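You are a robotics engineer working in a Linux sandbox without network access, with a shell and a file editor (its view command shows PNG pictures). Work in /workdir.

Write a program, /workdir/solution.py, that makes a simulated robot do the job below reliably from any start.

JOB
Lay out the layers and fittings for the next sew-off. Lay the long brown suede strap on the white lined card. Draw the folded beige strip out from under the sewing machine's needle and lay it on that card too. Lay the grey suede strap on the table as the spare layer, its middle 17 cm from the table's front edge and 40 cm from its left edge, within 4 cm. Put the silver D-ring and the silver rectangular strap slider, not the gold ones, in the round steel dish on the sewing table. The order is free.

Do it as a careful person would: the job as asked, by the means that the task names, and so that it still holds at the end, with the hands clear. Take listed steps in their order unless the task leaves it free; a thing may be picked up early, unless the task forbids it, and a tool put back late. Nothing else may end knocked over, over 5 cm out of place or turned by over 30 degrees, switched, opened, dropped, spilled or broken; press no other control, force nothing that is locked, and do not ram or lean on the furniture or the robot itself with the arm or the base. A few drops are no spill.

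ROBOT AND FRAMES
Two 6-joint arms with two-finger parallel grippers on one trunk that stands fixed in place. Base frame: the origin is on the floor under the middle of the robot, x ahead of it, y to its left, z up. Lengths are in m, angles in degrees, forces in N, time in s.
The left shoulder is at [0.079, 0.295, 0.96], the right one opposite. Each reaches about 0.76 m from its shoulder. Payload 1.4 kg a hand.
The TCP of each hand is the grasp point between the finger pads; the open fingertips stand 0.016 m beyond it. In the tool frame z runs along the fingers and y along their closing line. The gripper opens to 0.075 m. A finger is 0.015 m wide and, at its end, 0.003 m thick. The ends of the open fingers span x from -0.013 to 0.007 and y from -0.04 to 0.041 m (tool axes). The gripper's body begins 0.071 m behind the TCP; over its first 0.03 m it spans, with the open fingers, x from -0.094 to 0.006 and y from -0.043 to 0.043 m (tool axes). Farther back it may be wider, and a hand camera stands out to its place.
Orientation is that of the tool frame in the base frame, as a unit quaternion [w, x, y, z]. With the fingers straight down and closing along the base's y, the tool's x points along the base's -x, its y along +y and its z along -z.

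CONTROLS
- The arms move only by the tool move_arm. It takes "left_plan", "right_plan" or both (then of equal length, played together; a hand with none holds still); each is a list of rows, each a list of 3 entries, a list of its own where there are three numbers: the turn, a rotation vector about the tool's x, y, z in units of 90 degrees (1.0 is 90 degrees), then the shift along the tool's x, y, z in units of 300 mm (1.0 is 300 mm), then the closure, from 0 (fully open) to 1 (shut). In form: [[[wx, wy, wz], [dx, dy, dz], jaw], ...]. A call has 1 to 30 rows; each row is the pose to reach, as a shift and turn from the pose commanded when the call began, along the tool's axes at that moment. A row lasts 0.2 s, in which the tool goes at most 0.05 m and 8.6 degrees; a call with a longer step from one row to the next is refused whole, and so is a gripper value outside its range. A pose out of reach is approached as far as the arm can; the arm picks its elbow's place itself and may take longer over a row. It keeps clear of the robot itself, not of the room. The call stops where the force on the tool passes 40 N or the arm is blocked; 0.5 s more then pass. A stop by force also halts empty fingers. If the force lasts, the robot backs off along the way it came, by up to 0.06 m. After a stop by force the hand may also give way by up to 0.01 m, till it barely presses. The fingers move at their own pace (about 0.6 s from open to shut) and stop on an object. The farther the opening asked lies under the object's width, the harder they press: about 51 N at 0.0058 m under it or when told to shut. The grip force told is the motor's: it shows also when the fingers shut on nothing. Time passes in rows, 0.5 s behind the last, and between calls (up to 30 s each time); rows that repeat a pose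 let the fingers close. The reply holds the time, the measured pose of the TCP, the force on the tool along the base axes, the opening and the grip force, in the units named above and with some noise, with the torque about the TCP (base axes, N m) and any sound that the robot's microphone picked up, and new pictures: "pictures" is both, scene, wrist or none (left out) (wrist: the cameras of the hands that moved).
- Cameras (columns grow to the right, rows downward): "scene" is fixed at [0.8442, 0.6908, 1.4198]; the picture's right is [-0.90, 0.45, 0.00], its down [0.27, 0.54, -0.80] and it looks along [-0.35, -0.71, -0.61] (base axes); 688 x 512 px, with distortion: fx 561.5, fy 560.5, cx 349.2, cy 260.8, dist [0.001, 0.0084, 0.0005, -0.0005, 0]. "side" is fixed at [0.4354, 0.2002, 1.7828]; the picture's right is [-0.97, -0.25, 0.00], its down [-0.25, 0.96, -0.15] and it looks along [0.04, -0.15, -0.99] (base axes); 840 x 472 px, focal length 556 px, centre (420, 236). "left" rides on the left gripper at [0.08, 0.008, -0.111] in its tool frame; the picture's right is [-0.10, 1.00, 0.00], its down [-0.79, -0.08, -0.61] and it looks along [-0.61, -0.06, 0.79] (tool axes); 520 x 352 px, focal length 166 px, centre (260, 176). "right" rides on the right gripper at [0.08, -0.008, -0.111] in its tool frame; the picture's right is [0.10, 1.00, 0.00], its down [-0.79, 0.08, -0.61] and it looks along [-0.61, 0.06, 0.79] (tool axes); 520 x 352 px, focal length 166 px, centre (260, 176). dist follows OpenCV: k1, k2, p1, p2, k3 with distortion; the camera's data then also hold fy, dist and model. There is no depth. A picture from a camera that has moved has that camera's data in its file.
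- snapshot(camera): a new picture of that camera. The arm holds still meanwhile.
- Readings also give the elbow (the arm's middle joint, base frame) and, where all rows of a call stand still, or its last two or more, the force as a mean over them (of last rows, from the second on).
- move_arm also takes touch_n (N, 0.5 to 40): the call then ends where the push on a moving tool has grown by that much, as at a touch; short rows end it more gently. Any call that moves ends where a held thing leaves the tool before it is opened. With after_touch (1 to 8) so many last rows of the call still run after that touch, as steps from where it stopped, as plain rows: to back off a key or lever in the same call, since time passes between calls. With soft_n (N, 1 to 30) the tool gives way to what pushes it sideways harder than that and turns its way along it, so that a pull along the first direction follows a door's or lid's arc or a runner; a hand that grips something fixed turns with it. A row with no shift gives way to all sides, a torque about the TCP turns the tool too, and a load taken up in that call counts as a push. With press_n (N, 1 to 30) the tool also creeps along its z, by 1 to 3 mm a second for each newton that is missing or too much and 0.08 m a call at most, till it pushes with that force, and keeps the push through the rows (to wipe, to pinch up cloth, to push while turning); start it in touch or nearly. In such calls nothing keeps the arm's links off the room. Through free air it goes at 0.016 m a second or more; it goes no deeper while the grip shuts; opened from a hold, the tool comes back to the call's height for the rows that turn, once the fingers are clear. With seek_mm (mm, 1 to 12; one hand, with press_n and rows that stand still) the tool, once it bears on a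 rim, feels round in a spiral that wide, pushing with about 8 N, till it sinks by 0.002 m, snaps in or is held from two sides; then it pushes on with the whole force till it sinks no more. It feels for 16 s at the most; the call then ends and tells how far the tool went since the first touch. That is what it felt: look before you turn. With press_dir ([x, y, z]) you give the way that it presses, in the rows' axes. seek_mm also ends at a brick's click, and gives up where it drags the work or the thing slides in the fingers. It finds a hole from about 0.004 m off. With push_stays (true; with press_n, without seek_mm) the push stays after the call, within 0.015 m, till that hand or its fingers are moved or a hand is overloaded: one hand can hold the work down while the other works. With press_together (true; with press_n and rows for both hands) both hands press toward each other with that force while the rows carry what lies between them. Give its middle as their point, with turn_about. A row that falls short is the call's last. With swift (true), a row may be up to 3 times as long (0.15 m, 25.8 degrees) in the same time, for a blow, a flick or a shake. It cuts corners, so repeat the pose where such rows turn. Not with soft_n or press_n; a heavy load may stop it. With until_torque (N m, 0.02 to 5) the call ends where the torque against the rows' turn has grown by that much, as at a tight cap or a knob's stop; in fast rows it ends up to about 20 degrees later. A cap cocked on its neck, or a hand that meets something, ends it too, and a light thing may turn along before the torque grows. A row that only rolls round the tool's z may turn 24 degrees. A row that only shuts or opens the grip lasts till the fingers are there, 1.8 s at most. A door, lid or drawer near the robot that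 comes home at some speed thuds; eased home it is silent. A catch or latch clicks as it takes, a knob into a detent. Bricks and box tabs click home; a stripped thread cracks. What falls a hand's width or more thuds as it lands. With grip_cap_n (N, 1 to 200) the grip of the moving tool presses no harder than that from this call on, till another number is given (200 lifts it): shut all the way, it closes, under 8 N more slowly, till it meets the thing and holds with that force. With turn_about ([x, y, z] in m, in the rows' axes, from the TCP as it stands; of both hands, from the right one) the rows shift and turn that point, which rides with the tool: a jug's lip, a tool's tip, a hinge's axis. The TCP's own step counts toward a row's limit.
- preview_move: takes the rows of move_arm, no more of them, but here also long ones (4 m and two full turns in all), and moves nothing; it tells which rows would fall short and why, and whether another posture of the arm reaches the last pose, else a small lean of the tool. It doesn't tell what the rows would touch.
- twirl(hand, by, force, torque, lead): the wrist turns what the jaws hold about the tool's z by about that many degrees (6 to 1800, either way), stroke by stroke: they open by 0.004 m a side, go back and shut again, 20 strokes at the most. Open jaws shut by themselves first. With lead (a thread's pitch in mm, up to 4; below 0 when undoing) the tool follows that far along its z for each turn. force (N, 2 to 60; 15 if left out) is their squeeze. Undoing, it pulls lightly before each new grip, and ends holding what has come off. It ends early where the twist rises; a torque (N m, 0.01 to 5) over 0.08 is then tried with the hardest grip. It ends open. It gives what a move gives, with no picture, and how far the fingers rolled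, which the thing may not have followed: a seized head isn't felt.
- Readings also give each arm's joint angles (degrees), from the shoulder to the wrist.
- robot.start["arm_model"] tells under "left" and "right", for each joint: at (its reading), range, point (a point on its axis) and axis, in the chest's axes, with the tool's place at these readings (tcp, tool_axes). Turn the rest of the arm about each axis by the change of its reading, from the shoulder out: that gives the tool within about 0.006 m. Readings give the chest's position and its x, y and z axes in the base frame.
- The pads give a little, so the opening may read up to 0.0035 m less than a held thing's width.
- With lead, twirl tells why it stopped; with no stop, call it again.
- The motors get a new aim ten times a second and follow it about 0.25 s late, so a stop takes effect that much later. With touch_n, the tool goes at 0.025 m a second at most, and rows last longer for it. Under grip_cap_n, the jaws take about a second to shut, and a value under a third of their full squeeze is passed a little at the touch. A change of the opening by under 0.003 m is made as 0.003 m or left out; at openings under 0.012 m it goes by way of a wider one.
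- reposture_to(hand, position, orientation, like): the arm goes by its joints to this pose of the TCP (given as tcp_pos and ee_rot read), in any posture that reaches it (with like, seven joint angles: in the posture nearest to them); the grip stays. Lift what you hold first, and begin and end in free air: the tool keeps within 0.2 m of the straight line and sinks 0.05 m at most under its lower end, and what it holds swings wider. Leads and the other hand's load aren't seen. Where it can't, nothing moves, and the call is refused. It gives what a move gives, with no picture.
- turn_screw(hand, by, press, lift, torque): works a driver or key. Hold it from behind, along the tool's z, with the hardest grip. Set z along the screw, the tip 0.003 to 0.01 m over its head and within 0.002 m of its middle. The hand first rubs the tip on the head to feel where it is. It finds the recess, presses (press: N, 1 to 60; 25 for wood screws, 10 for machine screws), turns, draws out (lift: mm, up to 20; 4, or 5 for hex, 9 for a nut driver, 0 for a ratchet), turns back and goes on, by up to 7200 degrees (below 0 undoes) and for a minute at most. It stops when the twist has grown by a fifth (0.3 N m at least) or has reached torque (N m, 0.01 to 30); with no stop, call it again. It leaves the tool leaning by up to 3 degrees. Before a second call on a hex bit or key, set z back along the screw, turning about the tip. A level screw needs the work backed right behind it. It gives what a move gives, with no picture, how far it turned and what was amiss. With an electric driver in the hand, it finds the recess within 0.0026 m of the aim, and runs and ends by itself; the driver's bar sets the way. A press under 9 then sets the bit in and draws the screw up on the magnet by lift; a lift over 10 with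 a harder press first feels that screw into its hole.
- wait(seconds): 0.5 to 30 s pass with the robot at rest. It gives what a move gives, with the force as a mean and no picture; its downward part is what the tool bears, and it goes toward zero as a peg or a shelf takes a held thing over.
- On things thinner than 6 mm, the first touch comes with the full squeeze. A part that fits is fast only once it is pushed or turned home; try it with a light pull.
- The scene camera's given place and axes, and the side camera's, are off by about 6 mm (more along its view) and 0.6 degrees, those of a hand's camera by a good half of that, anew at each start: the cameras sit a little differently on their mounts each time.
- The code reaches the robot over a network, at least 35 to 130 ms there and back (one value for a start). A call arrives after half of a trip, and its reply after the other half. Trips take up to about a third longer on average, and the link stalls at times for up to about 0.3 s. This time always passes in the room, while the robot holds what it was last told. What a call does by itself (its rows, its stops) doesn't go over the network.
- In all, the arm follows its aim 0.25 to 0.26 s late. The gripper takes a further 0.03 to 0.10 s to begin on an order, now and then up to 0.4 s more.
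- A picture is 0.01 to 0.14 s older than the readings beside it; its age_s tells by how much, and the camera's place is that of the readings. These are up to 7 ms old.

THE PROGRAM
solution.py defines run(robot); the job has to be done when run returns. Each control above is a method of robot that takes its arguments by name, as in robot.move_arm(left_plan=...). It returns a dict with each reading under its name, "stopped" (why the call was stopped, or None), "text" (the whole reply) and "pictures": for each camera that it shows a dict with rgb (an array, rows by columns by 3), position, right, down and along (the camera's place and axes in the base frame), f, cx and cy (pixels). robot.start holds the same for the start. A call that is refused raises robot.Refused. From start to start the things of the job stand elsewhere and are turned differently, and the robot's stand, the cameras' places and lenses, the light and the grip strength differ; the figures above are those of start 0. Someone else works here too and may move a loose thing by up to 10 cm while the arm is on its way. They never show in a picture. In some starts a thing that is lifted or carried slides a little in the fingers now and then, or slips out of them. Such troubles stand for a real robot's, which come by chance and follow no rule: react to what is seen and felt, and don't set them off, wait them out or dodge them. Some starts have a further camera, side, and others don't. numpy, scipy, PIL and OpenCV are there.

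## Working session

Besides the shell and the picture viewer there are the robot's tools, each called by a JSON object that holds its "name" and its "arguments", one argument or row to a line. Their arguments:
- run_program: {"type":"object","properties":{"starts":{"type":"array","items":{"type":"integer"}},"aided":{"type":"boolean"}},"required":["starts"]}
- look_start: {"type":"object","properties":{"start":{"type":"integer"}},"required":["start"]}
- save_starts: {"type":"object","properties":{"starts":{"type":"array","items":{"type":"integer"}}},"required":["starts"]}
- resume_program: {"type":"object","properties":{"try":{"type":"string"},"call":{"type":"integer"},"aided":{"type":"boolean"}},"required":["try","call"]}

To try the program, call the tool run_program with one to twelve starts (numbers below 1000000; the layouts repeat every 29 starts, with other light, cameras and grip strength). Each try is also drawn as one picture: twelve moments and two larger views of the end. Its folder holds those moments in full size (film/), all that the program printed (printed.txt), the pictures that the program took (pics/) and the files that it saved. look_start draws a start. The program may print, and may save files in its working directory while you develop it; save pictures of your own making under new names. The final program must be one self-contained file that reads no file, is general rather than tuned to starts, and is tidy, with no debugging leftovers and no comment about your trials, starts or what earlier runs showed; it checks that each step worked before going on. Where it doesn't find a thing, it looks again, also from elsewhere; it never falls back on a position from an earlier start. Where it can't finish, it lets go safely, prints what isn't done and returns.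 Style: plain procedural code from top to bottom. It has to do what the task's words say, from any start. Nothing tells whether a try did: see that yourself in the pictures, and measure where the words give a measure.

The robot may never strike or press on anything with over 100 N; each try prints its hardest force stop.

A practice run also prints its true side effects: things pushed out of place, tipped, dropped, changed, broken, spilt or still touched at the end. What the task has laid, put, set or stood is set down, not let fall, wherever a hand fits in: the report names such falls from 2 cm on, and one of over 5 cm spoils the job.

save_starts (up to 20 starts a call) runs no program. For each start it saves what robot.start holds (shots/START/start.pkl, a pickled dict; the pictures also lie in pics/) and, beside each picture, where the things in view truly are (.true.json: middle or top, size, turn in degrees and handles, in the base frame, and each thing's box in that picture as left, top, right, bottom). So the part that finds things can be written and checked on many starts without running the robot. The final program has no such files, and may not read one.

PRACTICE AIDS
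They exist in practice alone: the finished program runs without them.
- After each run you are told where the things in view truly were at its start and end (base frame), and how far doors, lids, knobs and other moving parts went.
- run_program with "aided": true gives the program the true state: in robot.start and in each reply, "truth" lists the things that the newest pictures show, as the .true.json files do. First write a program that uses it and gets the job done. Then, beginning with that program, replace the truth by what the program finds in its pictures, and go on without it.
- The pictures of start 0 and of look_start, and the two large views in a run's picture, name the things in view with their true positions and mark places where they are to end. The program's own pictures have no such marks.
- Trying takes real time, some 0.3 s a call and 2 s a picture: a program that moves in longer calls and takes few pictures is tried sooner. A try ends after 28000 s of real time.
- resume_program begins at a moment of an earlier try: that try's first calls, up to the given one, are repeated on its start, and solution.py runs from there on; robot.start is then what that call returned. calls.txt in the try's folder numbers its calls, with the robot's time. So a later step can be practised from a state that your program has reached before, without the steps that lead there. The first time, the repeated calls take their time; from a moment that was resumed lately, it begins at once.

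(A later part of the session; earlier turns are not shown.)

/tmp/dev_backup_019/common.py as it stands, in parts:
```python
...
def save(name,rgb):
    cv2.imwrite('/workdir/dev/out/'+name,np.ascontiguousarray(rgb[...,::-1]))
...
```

```bash
cd /workdir; ls runs/044_start304/film runs/044_start304/pics | head -120; cat runs/044_start304/calls.txt | cut -c1-140 | head -270
```

```text
runs/044_start304/film:
00_0s.png
01_28s.png
02_49s.png
03_94s.png
04_118s.png
05_147s.png
06_173s.png
07_218s.png
08_258s.png
09_309s.png
10_356s.png
11_386s.png

runs/044_start304/pics:
000_left.json
000_left.png
000_right.json
000_right.png
000_scene.json
000_scene.png
000_side.json
000_side.png
005_left.json
005_left.png
009_left.json
009_left.png
013_left.json
013_left.png
017_left.json
017_left.png
020_left.json
020_left.png
025_right.json
025_right.png
029_right.json
029_right.png
033_right.json
033_right.png
037_right.json
037_right.png
040_right.json
040_right.png
043_scene.json
043_scene.png
044_side.json
044_side.png
048_right.json
048_right.png
062_side.json
062_side.png
066_right.json
066_right.png
086_right.json
086_right.png
090_right.json
090_right.png
108_side.json
108_side.png
112_right.json
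112_right.png
132_right.json
132_right.png
137_left.json
137_left.png
149_side.json
149_side.png
152_left.json
152_left.png
168_scene.json
168_scene.png
172_left.json
172_left.png
202_scene.json
202_scene.png
235_side.json
235_side.png
238_right.json
238_right.png
259_scene.json
259_scene.png
260_side.json
260_side.png
264_left.json
264_left.png
267_left.json
267_left.png
270_left.json
270_left.png
273_scene.json
273_scene.png
274_side.json
274_side.png
277_left.json
277_left.png
280_left.json
280_left.png
283_left.json
283_left.png
286_scene.json
286_scene.png
290_right.json
290_right.png
1 8.2 s move_arm
2 11.2 s move_arm
3 12.8 s wait
4 12.8 s snapshot
5 16.4 s move_arm
6 18.0 s wait
7 18.0 s snapshot
8 22.5 s move_arm
9 24.0 s wait
10 24.1 s snapshot
11 27.5 s move_arm
12 29.0 s wait
13 29.1 s snapshot
14 30.9 s move_arm
15 32.5 s wait
16 32.5 s snapshot
17 36.3 s move_arm
18 38.1 s move_arm
19 39.7 s wait
20 39.7 s snapshot
21 43.3 s move_arm
22 44.9 s wait
23 44.9 s snapshot
24 49.4 s move_arm
25 50.9 s wait
26 50.9 s snapshot
27 54.4 s move_arm
28 55.9 s wait
29 55.9 s snapshot
30 57.8 s move_arm
31 59.3 s wait
32 59.3 s snapshot
33 63.1 s move_arm
34 63.2 s snapshot
35 63.3 s snapshot
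36 93.8 s move_arm
37 95.3 s wait
38 95.3 s snapshot
39 96.6 s move_arm
40 97.8 s move_arm
41 99.1 s move_arm
42 99.9 s move_arm
43 100.6 s move_arm
44 101.4 s move_arm
45 102.1 s move_arm
46 102.9 s move_arm
47 103.6 s move_arm
48 105.0 s move_arm
49 106.3 s move_arm
50 106.4 s snapshot
51 110.3 s move_arm
52 111.8 s wait
53 111.8 s snapshot
54 112.6 s move_arm
55 113.4 s move_arm
56 114.1 s move_arm
57 114.9 s move_arm
58 115.6 s move_arm
59 116.4 s move_arm
60 117.1 s move_arm
61 117.9 s move_arm
62 118.6 s move_arm
63 119.4 s move_arm
64 120.1 s move_arm
65 121.1 s move_arm
66 122.2 s move_arm
67 124.4 s move_arm
68 126.1 s move_arm
69 127.3 s move_arm
70 128.8 s wait
71 128.9 s snapshot
72 132.0 s move_arm
73 133.6 s wait
74 133.6 s snapshot
75 136.2 s move_arm
76 137.3 s move_arm
77 138.7 s move_arm
78 139.4 s move_arm
79 140.3 s move_arm
80 141.0 s move_arm
81 142.0 s move_arm
82 142.8 s move_arm
83 143.5 s move_arm
84 144.3 s move_arm
85 145.0 s move_arm
86 145.8 s move_arm
87 146.8 s move_arm
88 148.0 s move_arm
89 149.3 s move_arm
90 149.4 s snapshot
91 155.7 s move_arm
92 157.2 s wait
93 157.3 s snapshot
94 158.1 s move_arm
95 158.8 s move_arm
96 159.6 s move_arm
97 160.3 s move_arm
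98 161.1 s move_arm
99 161.9 s move_arm
100 162.6 s move_arm
101 163.4 s move_arm
102 164.1 s move_arm
103 164.9 s move_arm
104 165.7 s move_arm
105 166.6 s move_arm
106 167.8 s move_arm
107 169.9 s move_arm
108 172.8 s move_arm
109 173.9 s move_arm
110 175.5 s wait
111 175.5 s snapshot
112 179.0 s move_arm
113 182.6 s move_arm
114 184.2 s wait
115 184.2 s snapshot
116 185.5 s move_arm
117 186.7 s move_arm
118 188.0 s move_arm
119 188.8 s move_arm
120 189.6 s move_arm
121 190.3 s move_arm
122 191.1 s move_arm
123 191.8 s move_arm
124 193.2 s move_arm
125 194.7 s move_arm
126 194.8 s snapshot
127 199.1 s move_arm
128 200.6 s wait
129 200.7 s snapshot
130 201.6 s move_arm
131 202.3 s move_arm
132 203.1 s move_arm
133 203.8 s move_arm
134 204.6 s move_arm
135 205.4 s move_arm
136 206.1 s move_arm
137 206.9 s move_arm
138 208.0 s move_arm
139 208.8 s move_arm
140 210.1 s move_arm
141 212.3 s move_arm
142 217.8 s move_arm
143 217.8 s snapshot
144 222.6 s move_arm
145 224.1 s move_arm
146 225.7 s wait
147 225.7 s snapshot
148 227.3 s move_arm
149 228.4 s move_arm
150 229.8 s move_arm
151 230.6 s move_arm
152 231.4 s move_arm
153 232.2 s move_arm
154 232.9 s move_arm
155 233.7 s move_arm
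156 239.4 s move_arm
157 241.0 s move_arm
158 244.6 s move_arm
159 245.4 s move_arm
160 246.2 s move_arm
161 246.9 s move_arm
162 247.7 s move_arm
163 248.4 s move_arm
164 249.2 s move_arm
165 249.9 s move_arm
166 250.7 s move_arm
167 251.4 s move_arm
168 252.6 s move_arm
169 253.3 s move_arm
170 254.1 s move_arm
171 255.7 s move_arm
172 257.6 s move_arm
173 262.5 s move_arm
174 262.5 s snapshot
175 269.9 s move_arm
176 271.0 s move_arm
177 274.2 s move_arm
178 274.9 s move_arm
179 275.8 s move_arm
180 276.6 s move_arm
181 277.3 s move_arm
182 278.1 s move_arm
183 278.8 s move_arm
184 279.8 s move_arm
185 282.8 s move_arm
186 285.2 s move_arm
187 288.1 s move_arm
188 289.9 s move_arm
189 290.7 s move_arm
190 291.8 s move_arm
191 292.8 s move_arm
192 293.7 s move_arm
193 296.2 s move_arm
194 297.4 s move_arm
195 298.9 s move_arm
196 299.7 s move_arm
197 300.4 s move_arm
198 301.2 s move_arm
199 301.9 s move_arm
200 302.7 s move_arm
201 304.6 s move_arm
202 306.3 s move_arm
203 309.1 s move_arm
204 309.1 s snapshot
205 312.3 s move_arm
206 313.8 s wait
207 313.9 s snapshot
208 314.8 s move_arm
209 315.5 s move_arm
210 316.3 s move_arm
211 317.0 s move_arm
212 317.8 s move_arm
213 318.6 s move_arm
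214 319.3 s move_arm
215 320.1 s move_arm
216 320.8 s move_arm
217 321.6 s move_arm
218 322.3 s move_arm
219 323.1 s move_arm
220 323.9 s move_arm
221 325.3 s move_arm
222 326.1 s move_arm
223 327.0 s move_arm
224 328.2 s move_arm
225 330.1 s move_arm
226 334.8 s move_arm
227 334.8 s snapshot
228 335.0 s snapshot
229 339.3 s move_arm
230 341.3 s move_arm
231 342.8 s wait
232 342.9 s snapshot
233 344.8 s move_arm
234 346.4 s wait
235 346.4 s snapshot
236 350.4 s move_arm
237 351.9 s wait
238 352.0 s snapshot
239 356.4 s move_arm
240 356.4 s snapshot
241 356.7 s snapshot
242 361.2 s move_arm
243 362.8 s wait
244 362.8 s snapshot
245 364.7 s move_arm
246 366.2 s wait
247 366.3 s snapshot
248 370.2 s move_arm
249 371.7 s wait
250 371.8 s snapshot
251 376.4 s move_arm
252 376.5 s snapshot
253 379.8 s move_arm
254 381.0 s move_arm
255 382.5 s wait
256 382.6 s snapshot
257 385.8 s move_arm
```

View /workdir/runs/044_start304/film.png

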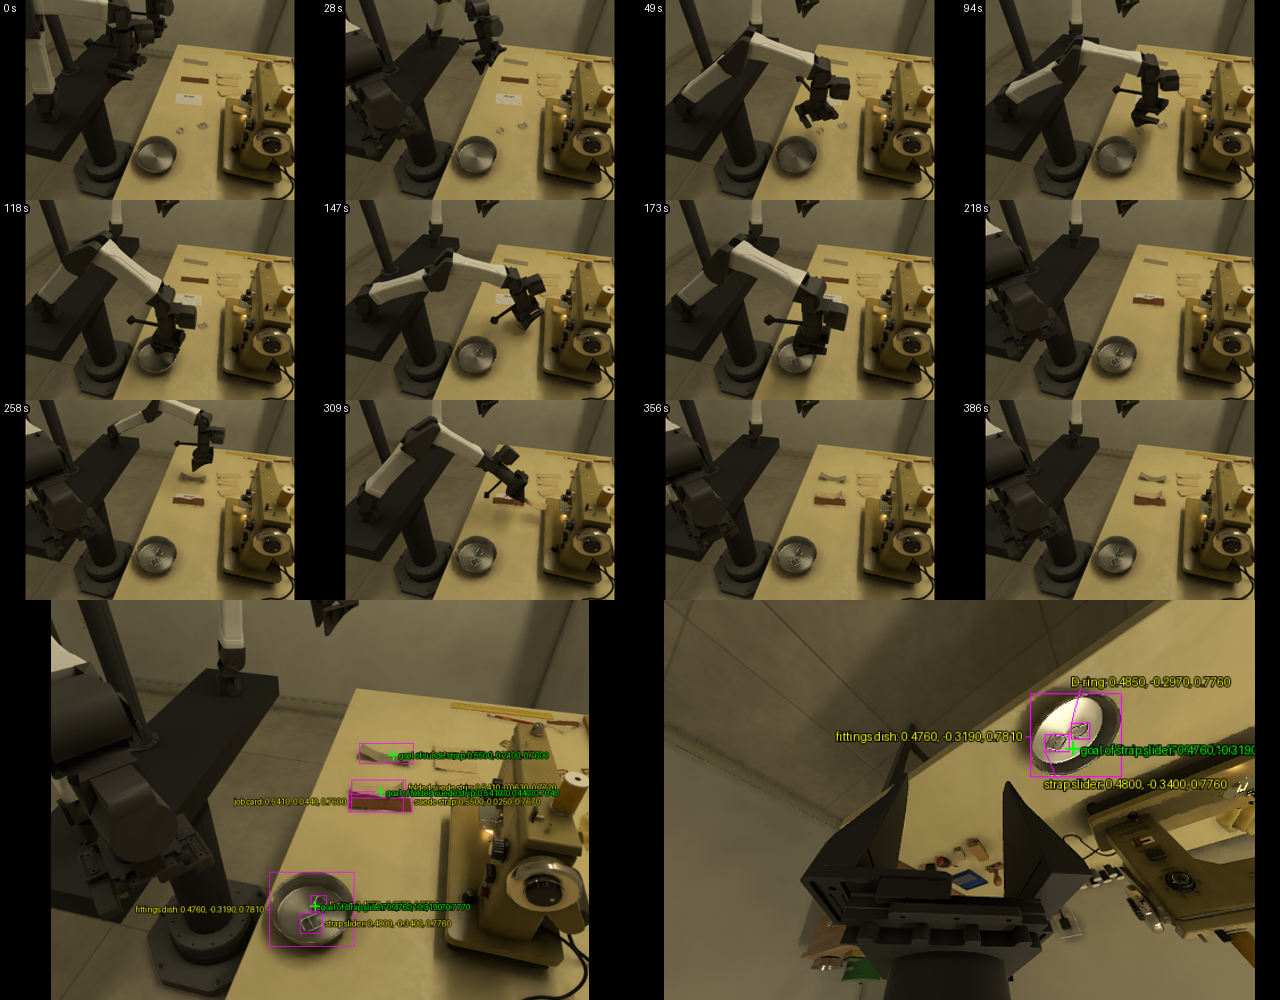

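```bash
cd /workdir/runs/044_start304; python3 -c "
from PIL import Image
ims=[]
for n in ['202_scene','259_scene','286_scene']:
    im=Image.open('pics/'+n+'.png').convert('RGB').crop((340,130,520,310)).resize((540,540),Image.LANCZOS); ims.append(im)
W=Image.new('RGB',(1620,540+704))
for i,im in enumerate(ims): W.paste(im,(540*i,0))
W.paste(Image.open('pics/264_left.png').convert('RGB').resize((810,548),Image.LANCZOS),(0,540))
W.paste(Image.open('pics/277_left.png').convert('RGB').resize((810,548),Image.LANCZOS),(810,540))
W.crop((0,0,1620,1090)).save('/tmp/v304.png')"
```

```text
(no output)
```

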